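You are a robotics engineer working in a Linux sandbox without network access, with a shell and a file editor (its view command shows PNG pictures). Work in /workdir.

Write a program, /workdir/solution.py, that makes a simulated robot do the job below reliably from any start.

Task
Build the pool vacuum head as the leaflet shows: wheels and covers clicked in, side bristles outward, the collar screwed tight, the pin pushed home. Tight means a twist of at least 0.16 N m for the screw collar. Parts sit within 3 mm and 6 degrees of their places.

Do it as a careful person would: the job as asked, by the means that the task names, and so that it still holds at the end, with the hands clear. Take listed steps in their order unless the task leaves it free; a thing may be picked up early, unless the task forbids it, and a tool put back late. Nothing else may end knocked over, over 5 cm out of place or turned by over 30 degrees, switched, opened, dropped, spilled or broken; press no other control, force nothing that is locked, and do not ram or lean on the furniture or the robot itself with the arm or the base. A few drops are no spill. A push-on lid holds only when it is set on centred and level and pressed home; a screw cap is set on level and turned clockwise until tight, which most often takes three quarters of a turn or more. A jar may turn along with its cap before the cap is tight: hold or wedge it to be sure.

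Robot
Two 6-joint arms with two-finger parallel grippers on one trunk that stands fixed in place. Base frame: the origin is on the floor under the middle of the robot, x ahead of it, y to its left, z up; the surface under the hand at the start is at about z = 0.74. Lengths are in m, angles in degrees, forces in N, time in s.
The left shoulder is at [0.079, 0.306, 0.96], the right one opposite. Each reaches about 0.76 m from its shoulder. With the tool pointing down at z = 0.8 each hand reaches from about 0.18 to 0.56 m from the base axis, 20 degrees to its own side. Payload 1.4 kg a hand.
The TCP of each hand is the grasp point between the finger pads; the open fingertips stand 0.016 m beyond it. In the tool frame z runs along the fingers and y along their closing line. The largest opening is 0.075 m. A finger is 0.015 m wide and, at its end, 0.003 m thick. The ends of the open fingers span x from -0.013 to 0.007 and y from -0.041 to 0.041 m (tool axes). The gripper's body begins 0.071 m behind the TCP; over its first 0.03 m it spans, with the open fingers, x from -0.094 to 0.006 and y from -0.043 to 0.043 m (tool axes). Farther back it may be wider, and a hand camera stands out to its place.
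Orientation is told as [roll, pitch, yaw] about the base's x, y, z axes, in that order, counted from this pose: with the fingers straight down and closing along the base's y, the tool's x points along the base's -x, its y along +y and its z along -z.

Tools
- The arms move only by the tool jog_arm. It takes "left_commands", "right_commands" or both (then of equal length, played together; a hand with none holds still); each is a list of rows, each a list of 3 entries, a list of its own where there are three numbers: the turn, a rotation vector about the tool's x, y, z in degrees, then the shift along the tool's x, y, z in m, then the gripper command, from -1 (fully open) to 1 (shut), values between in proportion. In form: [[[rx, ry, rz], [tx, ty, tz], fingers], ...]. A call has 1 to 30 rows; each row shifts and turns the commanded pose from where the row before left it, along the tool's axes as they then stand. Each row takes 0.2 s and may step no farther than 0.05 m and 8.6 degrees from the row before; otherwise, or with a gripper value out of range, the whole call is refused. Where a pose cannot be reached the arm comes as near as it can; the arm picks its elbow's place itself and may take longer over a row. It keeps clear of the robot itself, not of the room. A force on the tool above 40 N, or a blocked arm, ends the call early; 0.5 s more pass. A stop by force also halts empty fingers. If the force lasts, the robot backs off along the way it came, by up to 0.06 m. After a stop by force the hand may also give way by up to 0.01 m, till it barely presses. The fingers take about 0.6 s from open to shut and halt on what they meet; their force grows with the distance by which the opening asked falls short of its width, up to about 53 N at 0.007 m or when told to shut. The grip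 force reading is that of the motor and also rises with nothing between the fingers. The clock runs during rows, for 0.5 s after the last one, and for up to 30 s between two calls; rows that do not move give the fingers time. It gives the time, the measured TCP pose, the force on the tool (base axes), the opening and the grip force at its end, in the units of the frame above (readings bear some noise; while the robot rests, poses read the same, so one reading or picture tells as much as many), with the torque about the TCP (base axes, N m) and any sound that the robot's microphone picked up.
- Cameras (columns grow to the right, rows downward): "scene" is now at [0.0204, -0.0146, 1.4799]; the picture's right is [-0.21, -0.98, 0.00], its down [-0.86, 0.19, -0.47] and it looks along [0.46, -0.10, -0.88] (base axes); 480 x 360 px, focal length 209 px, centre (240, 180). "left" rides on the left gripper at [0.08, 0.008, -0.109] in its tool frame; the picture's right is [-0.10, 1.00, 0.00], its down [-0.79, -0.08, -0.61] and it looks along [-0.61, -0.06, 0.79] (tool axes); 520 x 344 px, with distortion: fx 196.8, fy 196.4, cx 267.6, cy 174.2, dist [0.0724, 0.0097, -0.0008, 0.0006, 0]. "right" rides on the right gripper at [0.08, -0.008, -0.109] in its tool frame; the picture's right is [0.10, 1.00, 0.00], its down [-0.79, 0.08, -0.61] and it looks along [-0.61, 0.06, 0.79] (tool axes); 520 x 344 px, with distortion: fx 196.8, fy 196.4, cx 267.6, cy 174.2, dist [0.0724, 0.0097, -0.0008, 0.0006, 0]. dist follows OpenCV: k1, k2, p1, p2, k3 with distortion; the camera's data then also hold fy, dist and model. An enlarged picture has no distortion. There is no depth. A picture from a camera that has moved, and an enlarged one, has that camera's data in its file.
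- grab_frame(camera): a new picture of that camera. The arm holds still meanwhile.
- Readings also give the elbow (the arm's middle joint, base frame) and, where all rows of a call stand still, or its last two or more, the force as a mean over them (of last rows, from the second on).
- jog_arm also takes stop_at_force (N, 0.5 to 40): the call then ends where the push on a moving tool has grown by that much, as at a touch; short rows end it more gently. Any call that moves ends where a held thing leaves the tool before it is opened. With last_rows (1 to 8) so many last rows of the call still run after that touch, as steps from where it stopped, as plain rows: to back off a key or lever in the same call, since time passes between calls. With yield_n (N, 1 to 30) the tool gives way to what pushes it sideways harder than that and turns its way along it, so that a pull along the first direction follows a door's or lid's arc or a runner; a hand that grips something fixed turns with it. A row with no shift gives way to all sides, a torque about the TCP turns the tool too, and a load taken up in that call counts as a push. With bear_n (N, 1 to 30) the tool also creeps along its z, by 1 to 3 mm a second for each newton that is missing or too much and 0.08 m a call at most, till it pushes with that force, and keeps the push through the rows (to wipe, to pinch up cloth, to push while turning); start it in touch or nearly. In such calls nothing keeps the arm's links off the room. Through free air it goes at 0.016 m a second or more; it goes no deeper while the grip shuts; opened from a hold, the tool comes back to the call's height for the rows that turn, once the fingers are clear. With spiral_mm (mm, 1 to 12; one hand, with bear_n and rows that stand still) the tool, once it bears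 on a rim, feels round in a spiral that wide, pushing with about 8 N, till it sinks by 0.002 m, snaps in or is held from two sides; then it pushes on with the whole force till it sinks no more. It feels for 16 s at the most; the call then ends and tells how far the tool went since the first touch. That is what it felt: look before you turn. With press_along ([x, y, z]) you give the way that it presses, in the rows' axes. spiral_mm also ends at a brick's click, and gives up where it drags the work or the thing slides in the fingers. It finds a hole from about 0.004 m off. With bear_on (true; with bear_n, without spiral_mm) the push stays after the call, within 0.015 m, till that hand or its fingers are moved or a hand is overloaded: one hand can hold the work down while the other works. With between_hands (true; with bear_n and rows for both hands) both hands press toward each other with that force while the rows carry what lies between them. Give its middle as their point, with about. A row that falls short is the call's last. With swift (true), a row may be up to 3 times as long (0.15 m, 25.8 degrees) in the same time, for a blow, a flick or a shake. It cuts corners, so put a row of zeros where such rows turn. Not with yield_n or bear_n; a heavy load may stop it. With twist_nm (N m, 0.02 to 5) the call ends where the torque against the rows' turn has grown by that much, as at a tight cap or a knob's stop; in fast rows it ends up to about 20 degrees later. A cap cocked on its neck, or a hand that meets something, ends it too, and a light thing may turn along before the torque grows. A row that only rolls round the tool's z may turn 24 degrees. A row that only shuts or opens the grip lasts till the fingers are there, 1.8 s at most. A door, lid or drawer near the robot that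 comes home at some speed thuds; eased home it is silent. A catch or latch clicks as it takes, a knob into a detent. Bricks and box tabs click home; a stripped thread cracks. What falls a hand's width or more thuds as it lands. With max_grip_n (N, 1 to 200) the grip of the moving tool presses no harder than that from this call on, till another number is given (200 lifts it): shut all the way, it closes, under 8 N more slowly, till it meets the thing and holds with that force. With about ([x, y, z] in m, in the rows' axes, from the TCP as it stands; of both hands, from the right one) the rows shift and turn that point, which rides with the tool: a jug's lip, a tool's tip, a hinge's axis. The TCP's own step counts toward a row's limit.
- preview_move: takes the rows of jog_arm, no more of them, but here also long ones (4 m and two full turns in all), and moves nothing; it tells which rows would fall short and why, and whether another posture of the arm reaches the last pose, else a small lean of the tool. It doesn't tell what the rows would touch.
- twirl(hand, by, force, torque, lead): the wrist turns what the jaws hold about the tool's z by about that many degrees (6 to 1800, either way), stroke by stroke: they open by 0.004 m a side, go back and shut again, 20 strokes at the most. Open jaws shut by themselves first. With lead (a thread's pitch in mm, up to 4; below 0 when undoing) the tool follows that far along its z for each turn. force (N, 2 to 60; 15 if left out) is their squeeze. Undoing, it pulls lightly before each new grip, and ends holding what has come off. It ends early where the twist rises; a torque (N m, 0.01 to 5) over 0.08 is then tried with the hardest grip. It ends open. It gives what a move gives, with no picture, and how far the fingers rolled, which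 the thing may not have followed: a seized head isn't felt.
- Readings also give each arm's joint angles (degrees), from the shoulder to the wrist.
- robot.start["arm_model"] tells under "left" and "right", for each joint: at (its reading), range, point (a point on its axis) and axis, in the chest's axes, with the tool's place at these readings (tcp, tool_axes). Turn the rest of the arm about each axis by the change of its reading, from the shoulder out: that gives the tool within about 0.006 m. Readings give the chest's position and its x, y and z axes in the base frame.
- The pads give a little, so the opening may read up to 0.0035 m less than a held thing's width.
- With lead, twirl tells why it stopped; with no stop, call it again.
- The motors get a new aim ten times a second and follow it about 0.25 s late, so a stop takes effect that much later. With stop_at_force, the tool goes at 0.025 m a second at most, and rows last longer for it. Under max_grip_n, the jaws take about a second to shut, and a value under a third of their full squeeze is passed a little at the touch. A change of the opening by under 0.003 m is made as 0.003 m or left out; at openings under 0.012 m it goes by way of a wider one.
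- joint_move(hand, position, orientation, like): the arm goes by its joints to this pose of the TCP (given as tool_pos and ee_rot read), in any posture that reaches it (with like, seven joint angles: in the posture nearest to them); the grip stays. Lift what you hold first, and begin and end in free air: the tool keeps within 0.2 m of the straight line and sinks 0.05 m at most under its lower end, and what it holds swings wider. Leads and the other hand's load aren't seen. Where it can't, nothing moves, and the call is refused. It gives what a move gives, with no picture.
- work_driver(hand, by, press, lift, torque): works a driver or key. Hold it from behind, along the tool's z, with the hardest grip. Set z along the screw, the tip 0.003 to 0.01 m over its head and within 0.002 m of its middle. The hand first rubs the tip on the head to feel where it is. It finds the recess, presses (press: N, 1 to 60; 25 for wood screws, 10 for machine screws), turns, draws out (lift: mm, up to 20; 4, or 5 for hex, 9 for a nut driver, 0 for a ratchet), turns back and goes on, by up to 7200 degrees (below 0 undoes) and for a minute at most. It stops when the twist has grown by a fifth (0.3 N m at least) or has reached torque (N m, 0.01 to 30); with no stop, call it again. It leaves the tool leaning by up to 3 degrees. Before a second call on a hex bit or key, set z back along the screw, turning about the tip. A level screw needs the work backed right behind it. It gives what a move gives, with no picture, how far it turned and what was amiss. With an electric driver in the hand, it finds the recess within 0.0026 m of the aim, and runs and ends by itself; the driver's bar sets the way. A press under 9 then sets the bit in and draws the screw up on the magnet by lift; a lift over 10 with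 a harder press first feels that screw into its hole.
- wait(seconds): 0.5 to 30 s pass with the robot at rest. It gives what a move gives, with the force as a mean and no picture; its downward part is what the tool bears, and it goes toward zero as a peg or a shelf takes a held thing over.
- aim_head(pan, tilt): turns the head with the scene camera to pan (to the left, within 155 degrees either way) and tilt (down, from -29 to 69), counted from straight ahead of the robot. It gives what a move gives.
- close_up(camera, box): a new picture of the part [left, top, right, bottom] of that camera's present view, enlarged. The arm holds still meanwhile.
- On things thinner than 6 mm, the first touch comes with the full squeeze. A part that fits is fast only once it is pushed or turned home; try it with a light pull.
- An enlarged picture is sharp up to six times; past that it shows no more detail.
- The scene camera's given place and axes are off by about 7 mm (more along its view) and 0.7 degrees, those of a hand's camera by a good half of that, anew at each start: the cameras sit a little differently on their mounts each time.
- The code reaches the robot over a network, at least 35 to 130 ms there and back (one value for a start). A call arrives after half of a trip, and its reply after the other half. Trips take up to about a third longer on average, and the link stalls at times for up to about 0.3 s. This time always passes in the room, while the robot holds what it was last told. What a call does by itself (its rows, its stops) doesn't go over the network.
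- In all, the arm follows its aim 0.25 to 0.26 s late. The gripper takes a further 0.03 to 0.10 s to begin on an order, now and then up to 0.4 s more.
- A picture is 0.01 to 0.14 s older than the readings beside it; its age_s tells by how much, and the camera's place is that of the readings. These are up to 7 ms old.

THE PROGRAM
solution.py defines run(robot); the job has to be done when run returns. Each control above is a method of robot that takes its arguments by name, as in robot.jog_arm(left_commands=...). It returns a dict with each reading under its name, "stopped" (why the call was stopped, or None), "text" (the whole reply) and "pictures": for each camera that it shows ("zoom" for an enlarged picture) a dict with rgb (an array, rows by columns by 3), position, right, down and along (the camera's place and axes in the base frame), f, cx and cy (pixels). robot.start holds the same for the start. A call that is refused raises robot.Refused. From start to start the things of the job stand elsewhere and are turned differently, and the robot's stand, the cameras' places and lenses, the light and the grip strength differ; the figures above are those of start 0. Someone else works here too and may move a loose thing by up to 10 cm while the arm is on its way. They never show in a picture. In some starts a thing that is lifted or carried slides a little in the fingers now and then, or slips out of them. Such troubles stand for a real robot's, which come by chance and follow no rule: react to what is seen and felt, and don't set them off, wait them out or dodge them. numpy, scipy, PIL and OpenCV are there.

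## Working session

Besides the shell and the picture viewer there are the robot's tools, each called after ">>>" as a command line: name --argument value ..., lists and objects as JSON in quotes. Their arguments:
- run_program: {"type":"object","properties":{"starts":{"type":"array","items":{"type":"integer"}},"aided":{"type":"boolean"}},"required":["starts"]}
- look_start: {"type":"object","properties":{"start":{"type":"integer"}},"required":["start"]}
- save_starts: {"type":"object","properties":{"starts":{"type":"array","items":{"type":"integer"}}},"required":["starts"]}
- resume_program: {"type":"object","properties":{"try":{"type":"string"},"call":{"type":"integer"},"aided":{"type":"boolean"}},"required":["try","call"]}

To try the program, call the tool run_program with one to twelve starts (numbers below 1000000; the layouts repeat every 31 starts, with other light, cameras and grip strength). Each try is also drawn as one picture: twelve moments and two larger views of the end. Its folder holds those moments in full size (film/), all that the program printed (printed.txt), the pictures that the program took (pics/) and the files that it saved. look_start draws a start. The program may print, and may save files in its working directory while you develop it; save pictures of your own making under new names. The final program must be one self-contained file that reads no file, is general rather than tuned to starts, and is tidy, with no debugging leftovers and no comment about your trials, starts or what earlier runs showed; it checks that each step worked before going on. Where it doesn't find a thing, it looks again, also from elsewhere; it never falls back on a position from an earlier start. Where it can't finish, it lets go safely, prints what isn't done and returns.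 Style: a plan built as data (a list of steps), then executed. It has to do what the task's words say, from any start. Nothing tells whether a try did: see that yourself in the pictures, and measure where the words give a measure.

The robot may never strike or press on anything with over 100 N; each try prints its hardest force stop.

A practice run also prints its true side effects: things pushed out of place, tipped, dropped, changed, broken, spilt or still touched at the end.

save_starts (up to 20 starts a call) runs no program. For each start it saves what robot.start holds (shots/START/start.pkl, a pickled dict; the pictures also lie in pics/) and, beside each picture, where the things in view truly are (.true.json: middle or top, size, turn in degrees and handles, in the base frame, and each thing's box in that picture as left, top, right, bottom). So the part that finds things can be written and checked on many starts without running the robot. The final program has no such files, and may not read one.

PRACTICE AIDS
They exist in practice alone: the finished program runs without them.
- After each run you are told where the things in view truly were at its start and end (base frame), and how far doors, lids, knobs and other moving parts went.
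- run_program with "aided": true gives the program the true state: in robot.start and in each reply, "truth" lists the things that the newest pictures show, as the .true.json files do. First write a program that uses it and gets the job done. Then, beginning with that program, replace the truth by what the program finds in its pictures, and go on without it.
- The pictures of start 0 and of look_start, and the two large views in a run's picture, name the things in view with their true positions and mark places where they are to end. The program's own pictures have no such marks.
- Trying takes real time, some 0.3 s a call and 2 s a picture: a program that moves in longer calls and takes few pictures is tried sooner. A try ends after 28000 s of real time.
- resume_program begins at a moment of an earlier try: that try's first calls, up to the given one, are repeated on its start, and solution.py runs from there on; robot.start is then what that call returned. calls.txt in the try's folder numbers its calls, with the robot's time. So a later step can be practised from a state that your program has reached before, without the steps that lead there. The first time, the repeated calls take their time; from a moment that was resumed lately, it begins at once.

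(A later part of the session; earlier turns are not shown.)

```bash
cd /workdir; cat src/e_bench.py src/f_plan.py
```

```text
# ---------------------------------------------------------------- what is where

def leaflet_shape():
    """The room that the leaflet takes up behind the deck."""
    s = Shape()
    for i in range(6):
        s.box((255 + 15 * i, 420), (-225, 225), (0, 50 + 50 * i), False)
    return s


def trunk_shape():
    """The room that the robot's own stand and shoulders take up."""
    s = Shape()
    s.box((-150, 170), (-450, 450), (740, 900), False)
    for y in (-300, 0, 300):
        s.drum(70, 900, 1080, at=(60 * bool(y), y))
    return s


def berth_shape(radius, top):
    """The room that is kept clear around a tall part, which is easily knocked over."""
    s = Shape()
    s.drum(radius, 0, top)
    return s


LEAFLET = leaflet_shape()
BERTHS = {FORK: berth_shape(29, 70), SWIVEL: berth_shape(27, 33)}
UNSEEN = block_shape(300, 700, 124)                     # the room in which the tallest part may stand
TRUNK = trunk_shape(), pose()


def level(T):
    return turned(T, turn_onto(T[:3, 2], UP))


def grounded(T):
    """The deck's pose T, set flat on the table."""
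    return shifted(level(T), UP * (TABLE + PLATE - T[2, 3]))


def apart(A, B):
    return norm((A - B)[:2, 3])


@dataclass(eq=False)
class Thing:
    kind: Kind
    T: np.ndarray
    askew: bool = False                                 # it does not lie in its usual way
    tried: tuple = ()                                   # the hand's attitudes in which it has been reached for


class Bench:
    """The deck, the parts fitted to it (in its frame) and the loose things on the table."""

    def __init__(self, robot):
        self.robot, self.deck, self.middle = robot, None, None
        self.correction = pose()                        # of the scene camera's given place
        self.fitted, self.loose, self.mistaken, self.carried = [], [], [], None

    def mounted(self, deck, without=None):
        return [(t.kind.shape, deck @ t.T) for t in self.fitted if t is not without]

    def assembly(self, without=None):
        return [(DECK.shape, self.deck)] + self.mounted(self.deck, without)

    def solids(self, without=None, near=None):
        things = [(t.kind.shape, t.T) for t in self.loose if t is not without]
        return [(s, T) for s, T in self.assembly(without) + things
                if near is None or apart(T, near) < (0.3 if s in (DECK.shape, TRAY.shape) else 0.15)]

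    def obstacles(self, without=None):
        berths = [(BERTHS[t.kind], level(t.T)) for t in self.loose
                  if t is not without and t.kind in BERTHS and t.T[2, 2] > 0.9]
        return self.solids(without) + berths + [(LEAFLET, pose(self.middle)), TRUNK]

    def airspace(self):
        """The obstacles, and all the room that the fork may take up if it has not been found."""
        return self.obstacles() + [(UNSEEN, pose(self.middle + [0.1, 0, 0]))] * self.missing(FORK)

    def top(self):
        return max(apply(T, np.vstack(shape.corners))[:, 2].max() for shape, T in self.assembly())

    def on_table(self, P, inset=0.0):
        x, y = np.moveaxis(P[..., :2] - self.middle[:2], -1, 0)
        return ((x > inset - 0.195) & (x < 0.42 - inset) & (abs(y) < 0.645 - inset)
                & ((x < 0.265 - inset) | (abs(y) > 0.235 + inset)))

    def missing(self, kind):
        return max(1, len(kind.seats)) - sum(t.kind is kind for t in self.loose + self.fitted) - (self.carried is kind)

    def mistakes(self, kind, T):
        """How often such a part was taken to be about there, and then was not."""
        return sum(k is kind and apart(T, M) < 0.025 for k, M in self.mistaken)

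    def find_deck(self, pic):
        """The deck's pose in a picture of the whole table, and how well it fits."""
        P = pic.ground(TABLE + PLATE)
        ahead = ((abs(P[..., 0] - 0.42) < 0.32) & (abs(P[..., 1]) < 0.5)).astype(np.float32)
        guesses = [DECK.lying(rz(a * DEG), *pic.on_plane(u, UP * (TABLE + PLATE))[:2])
                   for u in blobs(pic, DECK, ahead, 1) for a in range(-40, 41, 2)]
        if not guesses:
            return None, 0.0
        T = search(DECK_PLATE, 'blue', guesses, pic, (), 0.14)[0][1]
        info = belief((10, 10, 8 if self.deck is None else 0.3), (0.2, 0.2, 5))
        T = fit(DECK_PLATE, T, [pic], info, self.mounted(T), (10, 6, 3), tone='blue')[0]
        return fit(DECK.shape, T, [pic], info, self.mounted(T), (3, 2))

    def overview(self):
        """Finds the deck and the loose things with the scene camera."""
        pic = mosaic(self.robot)
        pic.T = self.correction @ pic.T
        T, quality = self.find_deck(pic)
        note('overview', '%.2f' % quality, None if self.deck is None or T is None else offset(self.deck, T) / np.repeat([MM, DEG], 3))  # DEV
        if self.deck is None:
            if quality < 0.2:
                raise Trouble('the deck is not in sight')
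            self.correction, self.middle = grounded(T) @ inv(T), np.array([*T[:2, 3], TABLE])
            pic.T = self.correction @ pic.T
        if quality >= 0.2:
            self.deck = grounded(T)
        self.survey(pic, [], pose(self.middle), 2.0)

    def survey(self, pic, hand, around, radius):
        """Finds anew all the loose things that the picture shows within that radius."""
        P = pic.ground(TABLE + 0.015)
        free = self.on_table(P) & (np.linalg.norm(P[..., :2] - around[:2, 3], axis=2) < radius)
        self.loose = [t for t in self.loose if apart(t.T, around) > radius - 0.02 or t.askew
                      or t.kind in (TRAY, STAND) and hand
                      or share_seen(t.kind.shape, t.T, pic, hand + self.solids(t, t.T)) < 0.7]
        for shape, T in hand + self.assembly():
            free &= cv2.dilate(pic.cover(shape, T), np.ones((5, 5))) == 0
        for kinds in ([FORK], [SWIVEL], [COLLAR], [TRAY], [RING, COVER, PIN], [STAND], [BRUSH, WEIGHT, WHEEL]):
            kinds = [kind for kind in kinds if self.missing(kind) > 0]
            unclaimed = free.copy()
            for thing in self.loose:
                if thing.kind not in (TRAY, STAND) or STAND in kinds:
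                    unclaimed &= cv2.dilate(pic.cover(thing.kind.shape, thing.T), np.ones((5, 5))) == 0
            found = [f for kind in kinds for f in self.candidates(kind, pic, hand, unclaimed.astype(np.float32))]
            for score, kind, T in sorted(found, key=lambda f: f[1].plain - f[0]):
                if (self.missing(kind) > 0 and score > kind.plain and not self.taken(kind, T, pic)
                        and self.mistakes(kind, T) < (2 if hand else 1)):
                    self.loose.append(Thing(kind, kind.like(T, self.deck)))
                    dev_fit('survey', kind.name, score, T)  # DEV

    def candidates(self, kind, pic, hand, free):
        heights = {FORK: (0.02, 0.06, 0.11), SWIVEL: (0.01, 0.055)}.get(kind, [kind.lying(np.eye(3), 0, 0)[2, 3] - TABLE])
        for u in blobs(pic, kind, free, 14 if kind.tone in ('white', 'grey', 'dark') else 3 + self.missing(kind)):
            places = [pic.on_plane(u, UP * (TABLE + h)) for h in heights]
            guesses = [T for p in places for T in kind.guesses(*p[:2], {TRAY: 5, FORK: 30}.get(kind, 15), bool(hand))]
            others = hand + [(t.kind.shape, t.T) for t in self.loose
                             if t.kind in (FORK, SWIVEL) and apart(t.T, guesses[0]) < 0.2]
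            score, T = match(kind, guesses, pic, others, {TRAY: 0.13, FORK: 0.04}.get(kind, 0.025))[0]
            if share_seen(kind.shape, T, pic, others) > 0.35:
                yield score, kind, T

    def taken(self, kind, T, pic):
        """Whether another thing already accounts for that place or for that part of the picture."""
        mask = pic.cover(kind.shape, T)
        return any(apart(T, t.T) < 0.024 or (mask & pic.cover(t.kind.shape, t.T)).sum() > 0.6 * mask.sum()
                   for t in self.loose if (t.kind.tone == 'card') == (kind.tone == 'card'))

    def match_fallen(self, kind, pic, u, hand):
        """The best poses of a part that lies in any way, on the table or on the deck, about that pixel."""
        over_deck = (abs(apply(inv(self.deck), pic.on_plane(u, UP * (TABLE + PLATE + 0.015)))[:2]) < [0.075, 0.18]).all()
        rests = [kind.lying(R, 0, 0, (PLATE + 3 * MM) * over_deck) for R in kind.tumbles()]
        guesses = [pose(pic.on_plane(u, T[:3, 3]), T[:3, :3]) for T in rests]
        others = hand + [(t.kind.shape, t.T) for t in self.loose if t.kind in BERTHS]
        return match(kind, guesses, pic, others, 0.04 if kind is FORK else 0.022, 8, belief(7, 10))

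    def suspects(self, kind, pic, hand, around):
        """The places at which the picture may show a part that fell about there, the likeliest first."""
        free = self.on_table(pic.ground(TABLE + 0.015), 8 * MM) & self.on_table(pic.ground(TABLE), 8 * MM)
        fitted = [(t.kind.shape, self.deck @ t.T) for t in self.fitted if t.kind.tone == kind.tone]
        for shape, T in hand + fitted + [(t.kind.shape, t.T) for t in self.loose if t.kind in PARTS]:
            free &= cv2.dilate(pic.cover(shape, T), np.ones((5, 5))) == 0
        found = [self.match_fallen(kind, pic, u, hand)[0] for u in blobs(pic, kind, free.astype(np.float32), 6)]
        note('suspects', [(round(s, 2), np.round(T[:3, 3] * 1e3).tolist()) for s, T in found])  # DEV
        found.sort(key=lambda f: 3 * apart(f[1], around) + 0.5 * self.mistakes(kind, f[1]) - f[0])
        return [T for score, T in found if score > 0.85 * kind.plain and self.on_table(T[:3, 3], 8 * MM)
                and not self.accounted_for(kind, T) and self.mistakes(kind, T) < 4]

    def accounted_for(self, kind, T):
        known = [(t.kind, t.T) for t in self.loose] + [(t.kind, self.deck @ t.T) for t in self.fitted]
        return any(k.tone == kind.tone and norm((T - M)[:3, 3]) < (24 if k is COLLAR else 12) * MM for k, M in known)

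    def identify(self, kind, point, views):
        """Measures a fallen part in whole and enlarged pictures from several sides; False if it is not there."""
        others, pics = self.solids(near=pose(point)), [close for _, close in views]

        def fitted(T):
            """The pictures' places are a little off, so each gets a last fit of its own."""
            T = fit(kind.shape, T, pics, belief(10, 10), others, (8, 5, 4, 3))[0]
            fits = [(*measure(kind.shape, T, [pic], belief(1.5, 1), others), pic) for pic in pics]
            score = np.mean([rating(kind, *found, others) for found in fits])
            edges = sum(len(visible(kind.shape, own, pic, others)[0]) * (
                likeness(kind.shape, kind.tone, own, pic, others)[0, 0, 0] - 0.3 + 0.008 * T[2, 2]) for own, _, pic in fits)
            return score - max(0, TABLE - kind.bottom(T) - 4 * MM) / 0.01, edges, T
        starts = search_views(kind, point, [wide for wide, _ in views], [], 0.04 if kind is FORK else 0.026)[:12]
        T = max(map(fitted, starts), key=lambda f: f[0])[2]
        found = [fitted(T @ pose(R=R)) for R in FLIPS + spins('y', (90, 270)) * (kind is PIN)]
        score, _, T = max((f for f in found if f[0] > max(f[0] for f in found) - 0.15), key=lambda f: f[1])
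        for pic in pics: dev_fit('fallen', kind.name, score, T, pic, kind.shape, others)  # DEV
        if score < 0.9 * kind.plain or self.accounted_for(kind, T):
            return False
        self.loose.append(Thing(kind, T, askew=True))
        return True

    def inspect(self, arm, thing, rough=False):
        """Measures a loose thing with the hand's camera; False if it is not there."""
        kind, hand = thing.kind, [(hand_shape(arm.opening), arm.T)]
        others, poses = hand + self.solids(thing, thing.T), [thing.T]
        if rough:
            wide = arm.picture()
            guesses = poses if thing.askew else kind.guesses(*thing.T[:2, 3], 12)
            poses = [T for _, T in match(kind, guesses, wide, hand, 0.03, 5)]
        close = arm.picture(poses[0][:3, 3], 1.7 if kind is FORK else 2.5)
        if rough and kind is BRUSH:
            poses += [match(kind, [poses[0] @ pose(R=R)], close, others, 0.013)[0][1] for R in FLIPS[1:]]
        info, found = belief((5, 5, 3), (4, 4, 8) if kind is WHEEL or thing.askew else (1, 1, 8)), []
        expected = (lambda T: T) if thing.askew else kind.settled
        for T in poses:
            T, quality = fit(kind.shape, T, [close], info, others, (4, 2, 1, 0.6), expected(T))
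            found.append((rating(kind, T, quality, close, others), T))
        T = max(found, key=lambda f: f[0])[1]
        T, quality = measure_part(kind, T, close, info, others, expected(T))
        score = rating(kind, T, quality, close, others)
        dev_fit('inspect', kind.name, (score, quality), T, close, kind.shape, others)  # DEV
        if quality < 0.22 or score < 0.7 * kind.plain:
            return False
        thing.T = kind.like(T, thing.T)
        thing.askew |= kind is BRUSH and T[2, 2] < 0
        if rough:
            self.check_neighbours(wide, hand, thing)
        return True

    def check_neighbours(self, pic, hand, thing):
        for other in self.loose:
            if other is not thing and apart(other.T, thing.T) < 0.16:
                others = hand + self.solids(other, other.T)
                if share_seen(other.kind.shape, other.T, pic, others) > 0.7:
                    score, T = match(other.kind, [other.T], pic, hand, 0.025)[0]
                    if score > other.kind.plain:
                        other.T = T

    def sight_deck(self, pics, hand, reach, calibrated=True):
        """The deck's pose, within reach of where it was, in a whole and an enlarged picture; and how well it fits."""
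        dev_deck(self, pics, hand, reach)  # DEV
        others, T, r = hand + self.mounted(self.deck), self.deck, reach / MM
        info = belief((r / 2, r / 2, 1), (0.4, 0.4, r / 6)) if calibrated else belief(r / 2, r / 8)
        for reaches in [(30, 20), (12, 8), (5, 3)][reach <= 20 * MM:]:
            T = Outline(DECK.shape, T, pics[:1], others, 'blue').fit(T, info, reaches, grounded(self.deck))[0]
        T = Outline(DECK.shape, T, pics, others, gap=8).best([self.deck, T], belief(6, 2), 4, 0.005)[0]
        T, quality = fit(DECK.shape, T, pics, belief(5, 2), others, (1.2, 0.7))
        dev_fit('deck', 'deck', quality, T, pics[-1], DECK.shape, others)  # DEV
        afloat = abs(T[2, 3] - TABLE - PLATE) > 5 * MM or T[2, 2] < np.cos(2.5 * DEG)
        return T, 0.0 if calibrated and afloat else quality

    def glimpse_deck(self, pic, hand):
        """The same from an enlarged picture alone, for when the hand has hardly moved."""
        others, info = hand + self.mounted(self.deck), belief((3, 3, 0.5), (0.15, 0.15, 1))
        T = Outline(DECK.shape, self.deck, [pic], others, gap=7).best([self.deck], info, 3, 0.005, self.deck)[0]
        T, quality = fit(DECK.shape, T, [pic], info, others, (1.2, 0.6), self.deck)
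        dev_fit('deck', 'glimpse', quality, T, pic, DECK.shape, others)  # DEV
        return T, quality


# ---------------------------------------------------------------- room to move
< truncated lines 272-305 >
...f its stand
    (-3, 35, -5, 36), (-3, 50, -49, 35), (77, 5, -128, 41), (-82, 46, -60, 40))]) * MM
STAND_EDGE = np.array([0.143, 0.85])
EYE, SIGHT = np.array([80, 0, -109]) * MM, unit([-0.42, 0, 0.9])


def placed(poses, points):
    poses = poses.astype(np.float32)
    return points @ poses[..., :3, :3].swapaxes(-1, -2) + poses[..., None, :3, 3]


class Relief:
    """The height of whatever stands on the table, with a narrow, a middling and a wide margin around it."""
    CELL, CORNER = 2 * MM, np.float32([-0.4, -1.0])

    def __init__(self, solids):
        top = np.full((1000, 700), TABLE, np.float32)
        for P in sorted((apply(T, c) for shape, T in solids for c in shape.corners), key=lambda P: P[:, 2].max()):
            hull = cv2.convexHull(np.round((P[:, :2] - self.CORNER) / self.CELL).astype(np.int32))
            cv2.fillConvexPoly(top, hull, float(max(TABLE, P[:, 2].max())))
        self.maps = [cv2.dilate(top, cv2.getStructuringElement(cv2.MORPH_ELLIPSE, (n, n))) for n in (3, 9, 19)]

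    def gap(self, P, margin):
        """How high the lowest of the points P is over what is under it."""
        cell = np.clip((P[..., :2] - self.CORNER) / self.CELL + 0.5, 0, [699, 999]).astype(int)
        return (P[..., 2] - self.maps[margin][cell[..., 1], cell[..., 0]]).min(-1)


def reach_cost(arm, tools, shifts):
    """How awkward the tool poses are for the arm, also when so shifted; infinite where it can't take them."""
    leeway = np.min([arm.chain.leeway(arm.calibration.rough_joints(pose(d) @ tools)) for d in shifts], 0)
    lean = np.arccos(np.clip(-tools[..., 2, 2], -1, 1))
    x, z = np.moveaxis(np.maximum(placed(tools, GUARDS[:, :3])[..., ::2] - STAND_EDGE, 0), -1, 0)
    room = (np.hypot(x, z) - GUARDS[:, 3]).min(-1)
    cost = ((lean / (30 * DEG)) ** 2 + (np.maximum(0, 22 * DEG - leeway) / (14 * DEG)) ** 2
            + (np.maximum(0, 50 * MM - room) / (20 * MM)) ** 2)
    return np.where((leeway > 2 * DEG) & (lean < 58 * DEG) & (room > 12 * MM), cost, np.inf)


def crowding_cost(tools, width, relief):
    """How near the hand comes to things, and whether they block its camera; infinite where it would touch."""
    fingers, body = placed(tools, finger_cloud(width)), placed(tools, BODY)
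    sight = placed(tools, np.float32(np.linspace(EYE, FINGERTIPS, 14)[:-2]))
    cost = 0.8 * (relief.gap(fingers, 1) < 0) + 1.0 * (relief.gap(body, 2) < 15 * MM) + 1.5 * (relief.gap(sight, 0) < 0)
    cost += 8 * ramp(body[..., 2].min(-1) - TABLE, 18 * MM, 5 * MM)
    return np.where((relief.gap(fingers, 0) > 0.5 * MM) & (relief.gap(body, 1) > 5 * MM), cost, np.inf)


def sight_cost(kind, tools):
    """How badly the hand's camera sees the seat of the held part, for looking at it too flatly."""
    slope = np.arcsin(tools[..., 2, :3] @ unit(EYE - FINGERTIPS)) / DEG
    return 8 * np.maximum(0, 1 - (slope - kind.flattest) / 15)


def hold_costs(arm, poses, turns, holds, relief, shifts, seating=None):
    """For each pose of a part and each hold: the cost with the best of the turns, and the tool's pose."""
    poses, turns, costs, chosen = np.array(poses)[:, None], np.array([pose(R=R) for R in turns]), [], []
    for hold in holds:
        tools = poses @ (turns @ hold.tool)
        cost, downward = np.full(tools.shape[:2], np.inf), tools[..., 2, 2] < -0.5
        cost[downward] = reach_cost(arm, tools[downward], shifts)
        cost += sight_cost(seating, tools) if seating else 0
        cost[np.argsort(np.argsort(cost, -1), -1) >= max(3, 200 // len(poses))] = np.inf
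        reached = np.isfinite(cost)
        batches = np.array_split(tools[reached], reached.sum() // 300 + 1)
        cost[reached] += hold.cost + np.concatenate([crowding_cost(batch, hold.width, relief) for batch in batches])
        best = np.arange(len(poses)), cost.argmin(1)
        costs.append(cost[best])
        chosen.append(tools[best])
    return np.stack(costs, 1), np.stack(chosen, 1)


class Route:
    """The cheapest ways to bring a part of some kind to a seat, if need be by setting it down on the way.
    With `clear_of` it has to be set down, and well away from that pose."""
    RELAY = 4.0
    LIFTS = (UP * 0, UP * 0.045)

    def __init__(self, bench, arms, kind, seat, clear_of=None):
        self.bench, self.arms, self.kind, self.seat, self.clear_of = bench, arms, kind, seat, clear_of
        self.spots, self.relays, self.holds, self.rests = None, 0, kind.pinches, kind.rests
        if any(t.askew and t.kind is kind for t in bench.loose):
            self.widen()

    def widen(self):
        """Takes in the ways to right a part."""
        kind = self.kind
        self.spots, self.holds, self.rests = None, kind.pinches + kind.rolled_pinches(), [*kind.rests, *kind.attitudes()]

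    def to_seat(self, arm, holds, relief, hover=True):
        kind, inward = self.kind, self.bench.deck[:3, :3] @ self.kind.inward
        before = -inward * (kind.gates[0][0] + 12) * MM
        T = shifted(self.bench.deck @ kind.entering(self.seat), -inward * kind.short * MM)
        shifts = (0 * UP, before, before + UP * 0.02) if hover else [0 * UP]
        cost, tools = hold_costs(arm, [T], kind.either or kind.same, holds, relief, shifts, kind)
        return np.where([hold.fits for hold in holds], cost[0], np.inf), tools[0]

    def places(self, relief, R):
        """Free places on the table for a part that lies so; for one that is put aside, also far from there."""
        places = grid(np.arange(0.24, 0.62, 0.012), np.arange(-0.6, 0.6, 0.012), [TABLE + MM])
        radius = np.linalg.norm(np.vstack(self.kind.shape.corners) @ R[:2].T, axis=1).max()
        ring = np.c_[np.r_[circle(12), circle(6) / 2] * radius, np.zeros(18)]
        free = self.bench.on_table(places, radius + 0.015) & (relief.gap(places[:, None] + ring, 2) > 0)
        if self.clear_of is None:
            free &= abs(places[:, 1]) < 0.42
        else:
            free &= np.linalg.norm(places - self.clear_of[:3, 3], axis=1) > 0.24
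        places = places[free, :2]
        return places[spread(places, 28, np.linalg.norm(places - [0.3, 0], axis=1).argmin(), 0.04)] if free.any() else []

    def find_spots(self, thing):
        """Poses in which to set the part down, and what it costs to go on from each."""
        kind, relief = self.kind, Relief(self.bench.obstacles(thing))
        lies = [(kind.lying(rz(a * DEG) @ R, x, y, 0), self.RELAY + 4 * bool(i)) for i, R in enumerate(self.rests)
                for x, y in self.places(relief, R)[:28 if i < len(kind.rests) else 16]
                for a in range(0, max(1, 360 if i else kind.period), 30)]
        if not lies:
            raise Trouble('there is no free place on the table')
        poses, tolls = (np.array(x) for x in zip(*lies))
        there = np.array([hold_costs(arm, poses, kind.same, self.holds, relief, self.LIFTS)[0] for arm in self.arms])
        onward = direct = np.array([self.to_seat(arm, self.holds, relief)[0] for arm in self.arms])
        for _ in range(4):
            rest = tolls + (there + onward[:, None]).min((0, 2))
            onward = np.minimum(direct, (there + rest[:, None]).min(1))
        if self.clear_of is not None:
            others = [t.T for t in self.bench.loose if t is not thing] + [self.bench.deck @ S for S in BRUSH.seats]
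            rest = np.minimum(rest, 20) / 4 + [(0.25 / min(apart(T, other) for other in others)) ** 2 for T in poses]
            onward = (there + rest[:, None]).min(1)
        self.spots = poses, rest, onward

    def options(self, thing):
        """Every way to take the thing: its cost, the arm, the hold and the tool's pose."""
        kind, relief = self.kind, Relief(self.bench.obstacles(thing))
        sunk = UP * max(0, TABLE - kind.bottom(thing.T))
        for i, arm in enumerate(self.arms):
            cost, tools = hold_costs(arm, [shifted(thing.T, sunk)], kind.same, self.holds, relief, self.LIFTS)
            onward = self.spots[2][i] if self.spots else self.to_seat(arm, self.holds, relief)[0]
            for c, hold, tool in zip(cost[0] + onward, self.holds, tools[0]):
                repeats = sum(angle(R.T @ tool[:3, :3]) < 15 * DEG for R in thing.tried)
                yield c + 3 * repeats, arm, hold, shifted(tool, -sunk)

    def pick(self, thing, near=None):
        """The best way to take the thing; one near a given arm and pose is preferred."""
        def rank(option):
            cost, arm, _, tool = option
            return cost + 0.7 * (near is not None and (near[0] is not arm or angle((inv(tool) @ near[1])[:3, :3]) > 0.26))
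        best = min(self.options(thing), key=rank)
        if not self.spots and (best[0] > self.RELAY + 1 or self.clear_of is not None):
            self.find_spots(thing)
            best = min(self.options(thing), key=rank)
        return best

    def choose(self, things):
        """The thing that is best taken next."""
        things = sorted(things, key=lambda thing: min(option[0] for option in self.options(thing)))
        if self.pick(things[0])[0] > self.RELAY + 1:
            things.sort(key=lambda thing: self.pick(thing)[0])
        return things[0]

    def place(self, arm, hold, afresh=False):
        """Where to take a part that is so held: the tool's pose there, and whether that is at the seat."""
        relief = Relief(self.bench.obstacles())
        (cost,), (tool,) = self.to_seat(arm, [hold], relief)
        if not np.isfinite(cost):
            (cost,), (tool,) = self.to_seat(arm, [hold], relief, hover=False)
            cost += 3
        cost += 100 * afresh
        if cost > self.RELAY + 2 + 2 * self.relays:
            if not self.spots:
                self.find_spots(None)
            poses, rest, _ = self.spots
            costs, tools = hold_costs(arm, poses, self.kind.same, [hold], relief, self.LIFTS)
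            costs = costs[:, 0] + np.minimum(rest, 50) + 2 * np.linalg.norm(poses[:, :2, 3] - arm.T[:2, 3], axis=1)
            if costs.min() < cost:
                self.relays += 1
                return tools[costs.argmin(), 0], False
        if np.isfinite(cost):
            return tool, True
        if self.rests is not self.kind.rests:
            raise Trouble('there is no place within reach for it')
        self.widen()
        return self.place(arm, hold, afresh)


def best_hold(arms, busy, poses, holds, relief, spans=(1,)):
    """The arm, and its tool's poses, with which to hold a part through a span of successive ones of these poses."""
    options = []
    for arm in arms:
        cost, tools = hold_costs(arm, poses, [np.eye(3)], holds, relief, (0 * UP, 0.025 * UP))
        options += [(cost[i:i + span, j].max() + 0.7 * (arm is not busy) - span / 2, arm, tools[i:i + span, j])
                    for span in spans for i, j in np.ndindex(len(poses) - span + 1, len(holds))]
    cost, arm, tools = min(options, key=lambda o: o[0])
    note('best hold', '%.1f' % cost, len(tools), arm.side, arm.calibration.joints(tools[0]) / DEG, arm.calibration.joints(tools[-1]) / DEG)  # DEV
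    if not np.isfinite(cost):
        raise Trouble('neither hand gets at it')
    return arm, tools


def best_pull(arms, thing, relief):
    """The arm, the tool's pose with the fingertips on or just behind a part, and the way to draw it from there."""
    kind, options = thing.kind, []
    top, half = np.r_[thing.T[:2, 3], kind.top(thing.T) - MM], abs(kind.shape.corners[0]).max(0)
    for arm in arms:
        x, y, _ = top - arm.chain.root
        heading = rz(np.arctan2(y, x))
        turns = [heading @ ry(-a) @ rz(h) @ DOWN for a, h in grid(np.arange(20, 58, 6), [-90, -45, 0, 45, 90]) * DEG]
        for aside in (0, -25, 25, -45, 45):
            out = heading @ rz(aside * DEG)[:, 0]
            track = top - np.outer(np.linspace(0, 0.08, 9), out)
            if relief.gap(track * [1, 1, 0] + UP * (TABLE + MM), 2) < 0:
                continue
            for beyond in np.linspace(0, (half / np.maximum(abs(out @ thing.T[:3, :3]), 1e-6)).min() + 8 * MM, 6):
                tools = np.array([pose(top + out * beyond, R) @ pose([0, 0, -16 * MM]) for R in turns])
                cost = reach_cost(arm, tools, (0 * UP, 0.025 * UP, -0.07 * out)) / 4 + abs(aside) / 45 - beyond / 0.01
                cost += sum(crowding_cost(pose(UP * 5 * MM - out * d) @ tools, 0, relief) for d in (0, 0.035, 0.07)) / 3
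                options.append((cost.min(), arm, tools[cost.argmin()], -0.07 * out))
    cost, *best = min(options, key=lambda o: o[0], default=[np.inf])
    if not np.isfinite(cost):
        raise Trouble(f'the {kind.name} is out of reach')
    return best


def spread(points, count, first, least=0.0):
    """Indices of up to so many points that lie far from each other."""
    chosen, distance = [first], np.linalg.norm(points - points[first], axis=1)
    while len(chosen) < count and distance.max() > least:
        chosen.append(distance.argmax())
        distance = np.minimum(distance, np.linalg.norm(points - points[chosen[-1]], axis=1))
    return chosen


def viewpoints(arm, point, distances, relief, clear=0.03):
    """Tool poses from which the hand's camera looks down at the point past the fingertips, and their joints."""
    tools = np.array([pose(point, rz(h) @ ry(-a) @ rx(b) @ DOWN) @ pose(-EYE - SIGHT * d) for h, a, b, d in
                      grid(np.arange(0, 360, 15) * DEG, np.array([-30, -15, 0, 12, 25]) * DEG,
                           np.array([-15, 0, 15]) * DEG, distances)])
    q = arm.calibration.rough_joints(tools)
    good = arm.chain.leeway(q) > 12 * DEG
    good[good] = relief.gap(placed(tools[good], np.r_[BODY, finger_cloud(WIDEST)]), 2) > clear
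    return tools[good], q[good]


def way_over(arm, goal, relief, load):
    """The lowest path by which the tool, with a load's points, passes from over its place to over the goal."""
    width = max(arm.opening, (1 - arm.fingers) * WIDEST / 2)
    points = np.r_[BODY, finger_cloud(round(width, 3))[::3], load].astype(np.float32)
    ends, best = (arm.T, goal), (np.inf, None)
    for height in np.arange(min(T[2, 3] for T in ends), 1.1, 0.012):
        a, b = (arm.calibration.joints(shifted(T, UP * max(0, height - T[2, 3]))) for T in ends)
        middle = arm.calibration.pose((a + b) / 2)
        outward = unit((middle[:3, 3] - arm.chain.root) * [1, 1, 0])
        for detour in (0, -0.06, 0.06, -0.12, -0.18) if apart(*ends) > 0.12 else (0,):
            via = arm.calibration.joints(shifted(middle, outward * detour + UP * max(0, height - middle[2, 3])))
            path = np.r_[np.linspace(a, via, 16), np.linspace(via, b, 16)[1:]]
            cost = height + 0.15 * abs(detour)
            if cost < best[0] and relief.gap(placed(np.array([arm.calibration.pose(q) for q in path]), points),
                                             2).min() > 12 * MM:
                best = cost, (a, via, b)
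        if height > best[0]:
            break
    if best[1] is None:
        raise Trouble('there is no free way')
    return best[1]
```

```bash
cd /workdir; sed -n 1,45p src/f_plan.py; echo ......; tail -n 40 runs/028_start21/log.txt | cut -c1-200; echo ......; tail -n 25 runs/028_start23/log.txt | cut -c1-200;  echo ......; tail -n 25 runs/028_start29/log.txt | cut -c1-200
```

```text
# ---------------------------------------------------------------- room to move

def cloud(shape, gap):
    """Points, about gap apart, along the edges and across the faces of the shape's solids."""
    points = []
    for corners in shape.corners:
        for a, b, c in corners[ConvexHull(corners).simplices]:
            n = int(max(norm(a - b), norm(b - c), norm(c - a)) / gap) + 1
            w = grid(np.arange(n + 1), np.arange(n + 1)) / n
            w = w[w.sum(1) <= 1.001]
            points.append(a + w @ [b - a, c - a])
    points = np.vstack(points)
    points = points[np.argsort(-np.linalg.norm(points - points.mean(0), axis=1))]
    return points[np.unique(np.round(points / gap), axis=0, return_index=True)[1]].astype(np.float32)


@lru_cache(maxsize=256)
def finger_cloud(width):
    """The fingers, shut on a thing of that width and let go of it."""
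    shut, loose = (cloud(finger_shape(w), 4 * MM) for w in (width + 3 * MM, min(WIDEST, width + 14 * MM)))
    keep = np.arange(len(shut)) % 4 == 0
    return np.r_[shut[(shut[:, 2] > 0) | keep], loose[loose[:, 2] > 0], loose[loose[:, 2] <= 0][::3]]


def body_cloud():
    s = Shape()
    s.box((-94, 8), (-47, 47), (-105, -68), False)
    s.drum(38, -200, -105, at=(-44, 0))
    s.box((66, 97), (-23, 23), (-128, -95), False)
    s.box((0, 66), (-15, 15), (-135, -112), False)
    return cloud(s, 15 * MM)


BODY = body_cloud()
GUARDS = np.array([(x, y * c, z, r) for c in SIGNS for x, y, z, r in (      # balls that the robot keeps off its stand
    (-3, 35, -5, 36), (-3, 50, -49, 35), (77, 5, -128, 41), (-82, 46, -60, 40))]) * MM
STAND_EDGE = np.array([0.143, 0.85])
EYE, SIGHT = np.array([80, 0, -109]) * MM, unit([-0.42, 0, 0.9])


def placed(poses, points):
    poses = poses.astype(np.float32)
    return points @ poses[..., :3, :3].swapaxes(-1, -2) + poses[..., None, :3, 3]
......
 592   946 trim 0 [ 0.   1.2  0.  -0.2 -0.  -0. ]
 594   948    fit 196 held cover 0.83 [ 355.6 -114.7  773.5]
 594   948 standing 6.3 [-0.8 -1.3] [-0.1  1.1  0.1]
 594   948 GATE 11.9 aim [0. 0.] passed
 596   950    fit 198 held cover 0.8 [ 357.3 -113.9  769.5]
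 596   950 standing 2.5 [-0.1 -0.6] [-0.1 -0.1  0.1]
 597   953 press 10 [-0.5 -0.8 13.1]
 598   953 HEARD snap
 598   954 press 20 [ 2.1  2.  23.2]
 601   959 STATE 11
 601   959 STEP 12 fit the cover no. 4 real 1618 cpu 110
 607   973    fit 199 inspect cover [2.31, 0.59] [ 696.7 -389.5  746.4]
 607   973 TROUBLE Trouble('the cover is out of reach') 
 613   985    fit 200 inspect cover [2.36, 0.64] [ 697.3 -388.7  746.1]
 617   992    fit 201 inspect cover [2.24, 0.6] [ 697.8 -391.6  748.6]
 617   992 TROUBLE Trouble('the cover is out of reach') 
 623  1003    fit 202 inspect cover [2.45, 0.67] [ 697.6 -388.7  745.6]
 627  1011    fit 203 inspect cover [2.16, 0.59] [ 695.8 -392.5  746.2]
 627  1011 TROUBLE Trouble('the cover is out of reach') 
 633  1022    fit 204 inspect cover [2.42, 0.67] [ 697.5 -388.2  746.2]
 637  1030    fit 205 inspect cover [2.13, 0.58] [ 696.4 -391.9  746.6]
 637  1030 TROUBLE Trouble('the cover is out of reach') 
 643  1041    fit 206 inspect cover [2.38, 0.67] [ 698.  -388.1  746. ]
 647  1049    fit 207 inspect cover [2.23, 0.6] [ 695.8 -391.5  746.1]
 647  1049 TROUBLE Trouble('the cover is out of reach') 
 653  1060    fit 208 inspect cover [2.4, 0.66] [ 697.5 -388.7  746.1]
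 657  1068    fit 209 inspect cover [2.26, 0.57] [ 695.6 -390.8  745.6]
 657  1068 TROUBLE Trouble('the cover is out of reach') 
 663  1080    fit 210 inspect cover [2.49, 0.69] [ 697.9 -388.2  745.7]
 667  1087    fit 211 inspect cover [2.12, 0.57] [ 696.3 -391.5  746.2]
 667  1087 TROUBLE Trouble('the cover is out of reach') 
 673  1098    fit 212 inspect cover [2.42, 0.66] [ 697.7 -389.   745.7]
 677  1106    fit 213 inspect cover [2.11, 0.59] [ 697.5 -392.   748.6]
 677  1106 TROUBLE Trouble('the cover is out of reach') 
 683  1117    fit 214 inspect cover [2.42, 0.67] [ 697.7 -388.1  745.8]
 687  1124    fit 215 inspect cover [2.21, 0.61] [ 695.9 -392.2  746. ]
 687  1124 TROUBLE Trouble('the cover is out of reach') 
 693  1136    fit 216 inspect cover [2.35, 0.63] [ 697.7 -388.5  746. ]
 697  1144    fit 217 inspect cover [2.18, 0.6] [ 696.  -391.5  746.4]
 697  1144 TROUBLE Trouble('the cover is out of reach') 
......
 456   722 press 6 [-0.7 -1.5  6.5]
 461   727    fit 142 seated weight 0.65 [298.2  77.7 763.3]
 461   727 SEATED weight 0.65 0.66 [-0.5 -0.  -0.9  0.1  0.1 -0.2] [-0.6 -0.3 -1.1] 
 461   727 STATE 07
 461   727 STEP 8 fit the weight no. 4 real 1293 cpu 82
 465   734    fit 143 inspect weight [2.29, 0.62] [212.6 209.3 741.6]
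 465   734 TROUBLE Trouble('the weight is out of reach') 
 471   742    fit 144 inspect weight [2.26, 0.58] [213.1 209.9 741. ]
 471   742 TROUBLE Trouble('the weight is out of reach') 
 477   751    fit 145 inspect weight [2.3, 0.6] [212.8 209.4 740.9]
 477   751 TROUBLE Trouble('the weight is out of reach') 
 483   760    fit 146 inspect weight [2.21, 0.56] [212.9 209.5 741.6]
 483   760 TROUBLE Trouble('the weight is out of reach') 
 489   769    fit 147 inspect weight [2.26, 0.58] [213.1 209.4 741.5]
 489   769 TROUBLE Trouble('the weight is out of reach') 
 495   778    fit 148 inspect weight [2.26, 0.59] [213.  209.3 741.3]
 495   778 TROUBLE Trouble('the weight is out of reach') 
 501   786    fit 149 inspect weight [2.25, 0.58] [212.9 209.7 741.1]
 501   786 TROUBLE Trouble('the weight is out of reach') 
 507   794    fit 150 inspect weight [2.25, 0.58] [212.9 209.9 741.7]
 507   794 TROUBLE Trouble('the weight is out of reach') 
 513   803    fit 151 inspect weight [2.24, 0.58] [213.  209.6 741.3]
 513   803 TROUBLE Trouble('the weight is out of reach') 
 519   812    fit 152 inspect weight [2.24, 0.58] [212.5 209.4 741.5]
 519   812 TROUBLE Trouble('the weight is out of reach') 
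......
 493   791 press 6 [-0.7  1.   6.8]
 498   796    fit 160 seated weight 0.67 [374.   84.1 763.5]
 498   796 SEATED weight 0.67 0.68 [-0.1  0.2 -1.3 -0.9 -0.2  0.1] [ 0.   0.4 -0.9] 
 498   796 STATE 07
 498   796 STEP 8 fit the weight no. 4 real 1372 cpu 86
 502   803    fit 161 inspect weight [2.14, 0.62] [209.6 355.  746.3]
 502   803 TROUBLE Trouble('the weight is out of reach') 
 508   812    fit 162 inspect weight [2.16, 0.61] [209.9 354.8 745.4]
 508   812 TROUBLE Trouble('the weight is out of reach') 
 514   820    fit 163 inspect weight [2.16, 0.64] [209.5 355.  746.2]
 514   820 TROUBLE Trouble('the weight is out of reach') 
 520   829    fit 164 inspect weight [2.14, 0.6] [209.6 355.  746. ]
 520   829 TROUBLE Trouble('the weight is out of reach') 
 526   838    fit 165 inspect weight [2.11, 0.59] [209.7 354.8 745.6]
 526   838 TROUBLE Trouble('the weight is out of reach') 
 532   847    fit 166 inspect weight [2.12, 0.59] [209.9 354.8 745.6]
 532   847 TROUBLE Trouble('the weight is out of reach') 
 538   856    fit 167 inspect weight [2.1, 0.58] [209.5 354.9 746.2]
 538   856 TROUBLE Trouble('the weight is out of reach') 
 544   864    fit 168 inspect weight [2.14, 0.61] [209.7 354.8 745.4]
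 544   864 TROUBLE Trouble('the weight is out of reach') 
 550   873    fit 169 inspect weight [2.12, 0.6] [209.8 355.2 746. ]
 550   873 TROUBLE Trouble('the weight is out of reach') 
 556   882    fit 170 inspect weight [2.11, 0.59] [209.5 354.9 745.8]
 556   882 TROUBLE Trouble('the weight is out of reach') 
```

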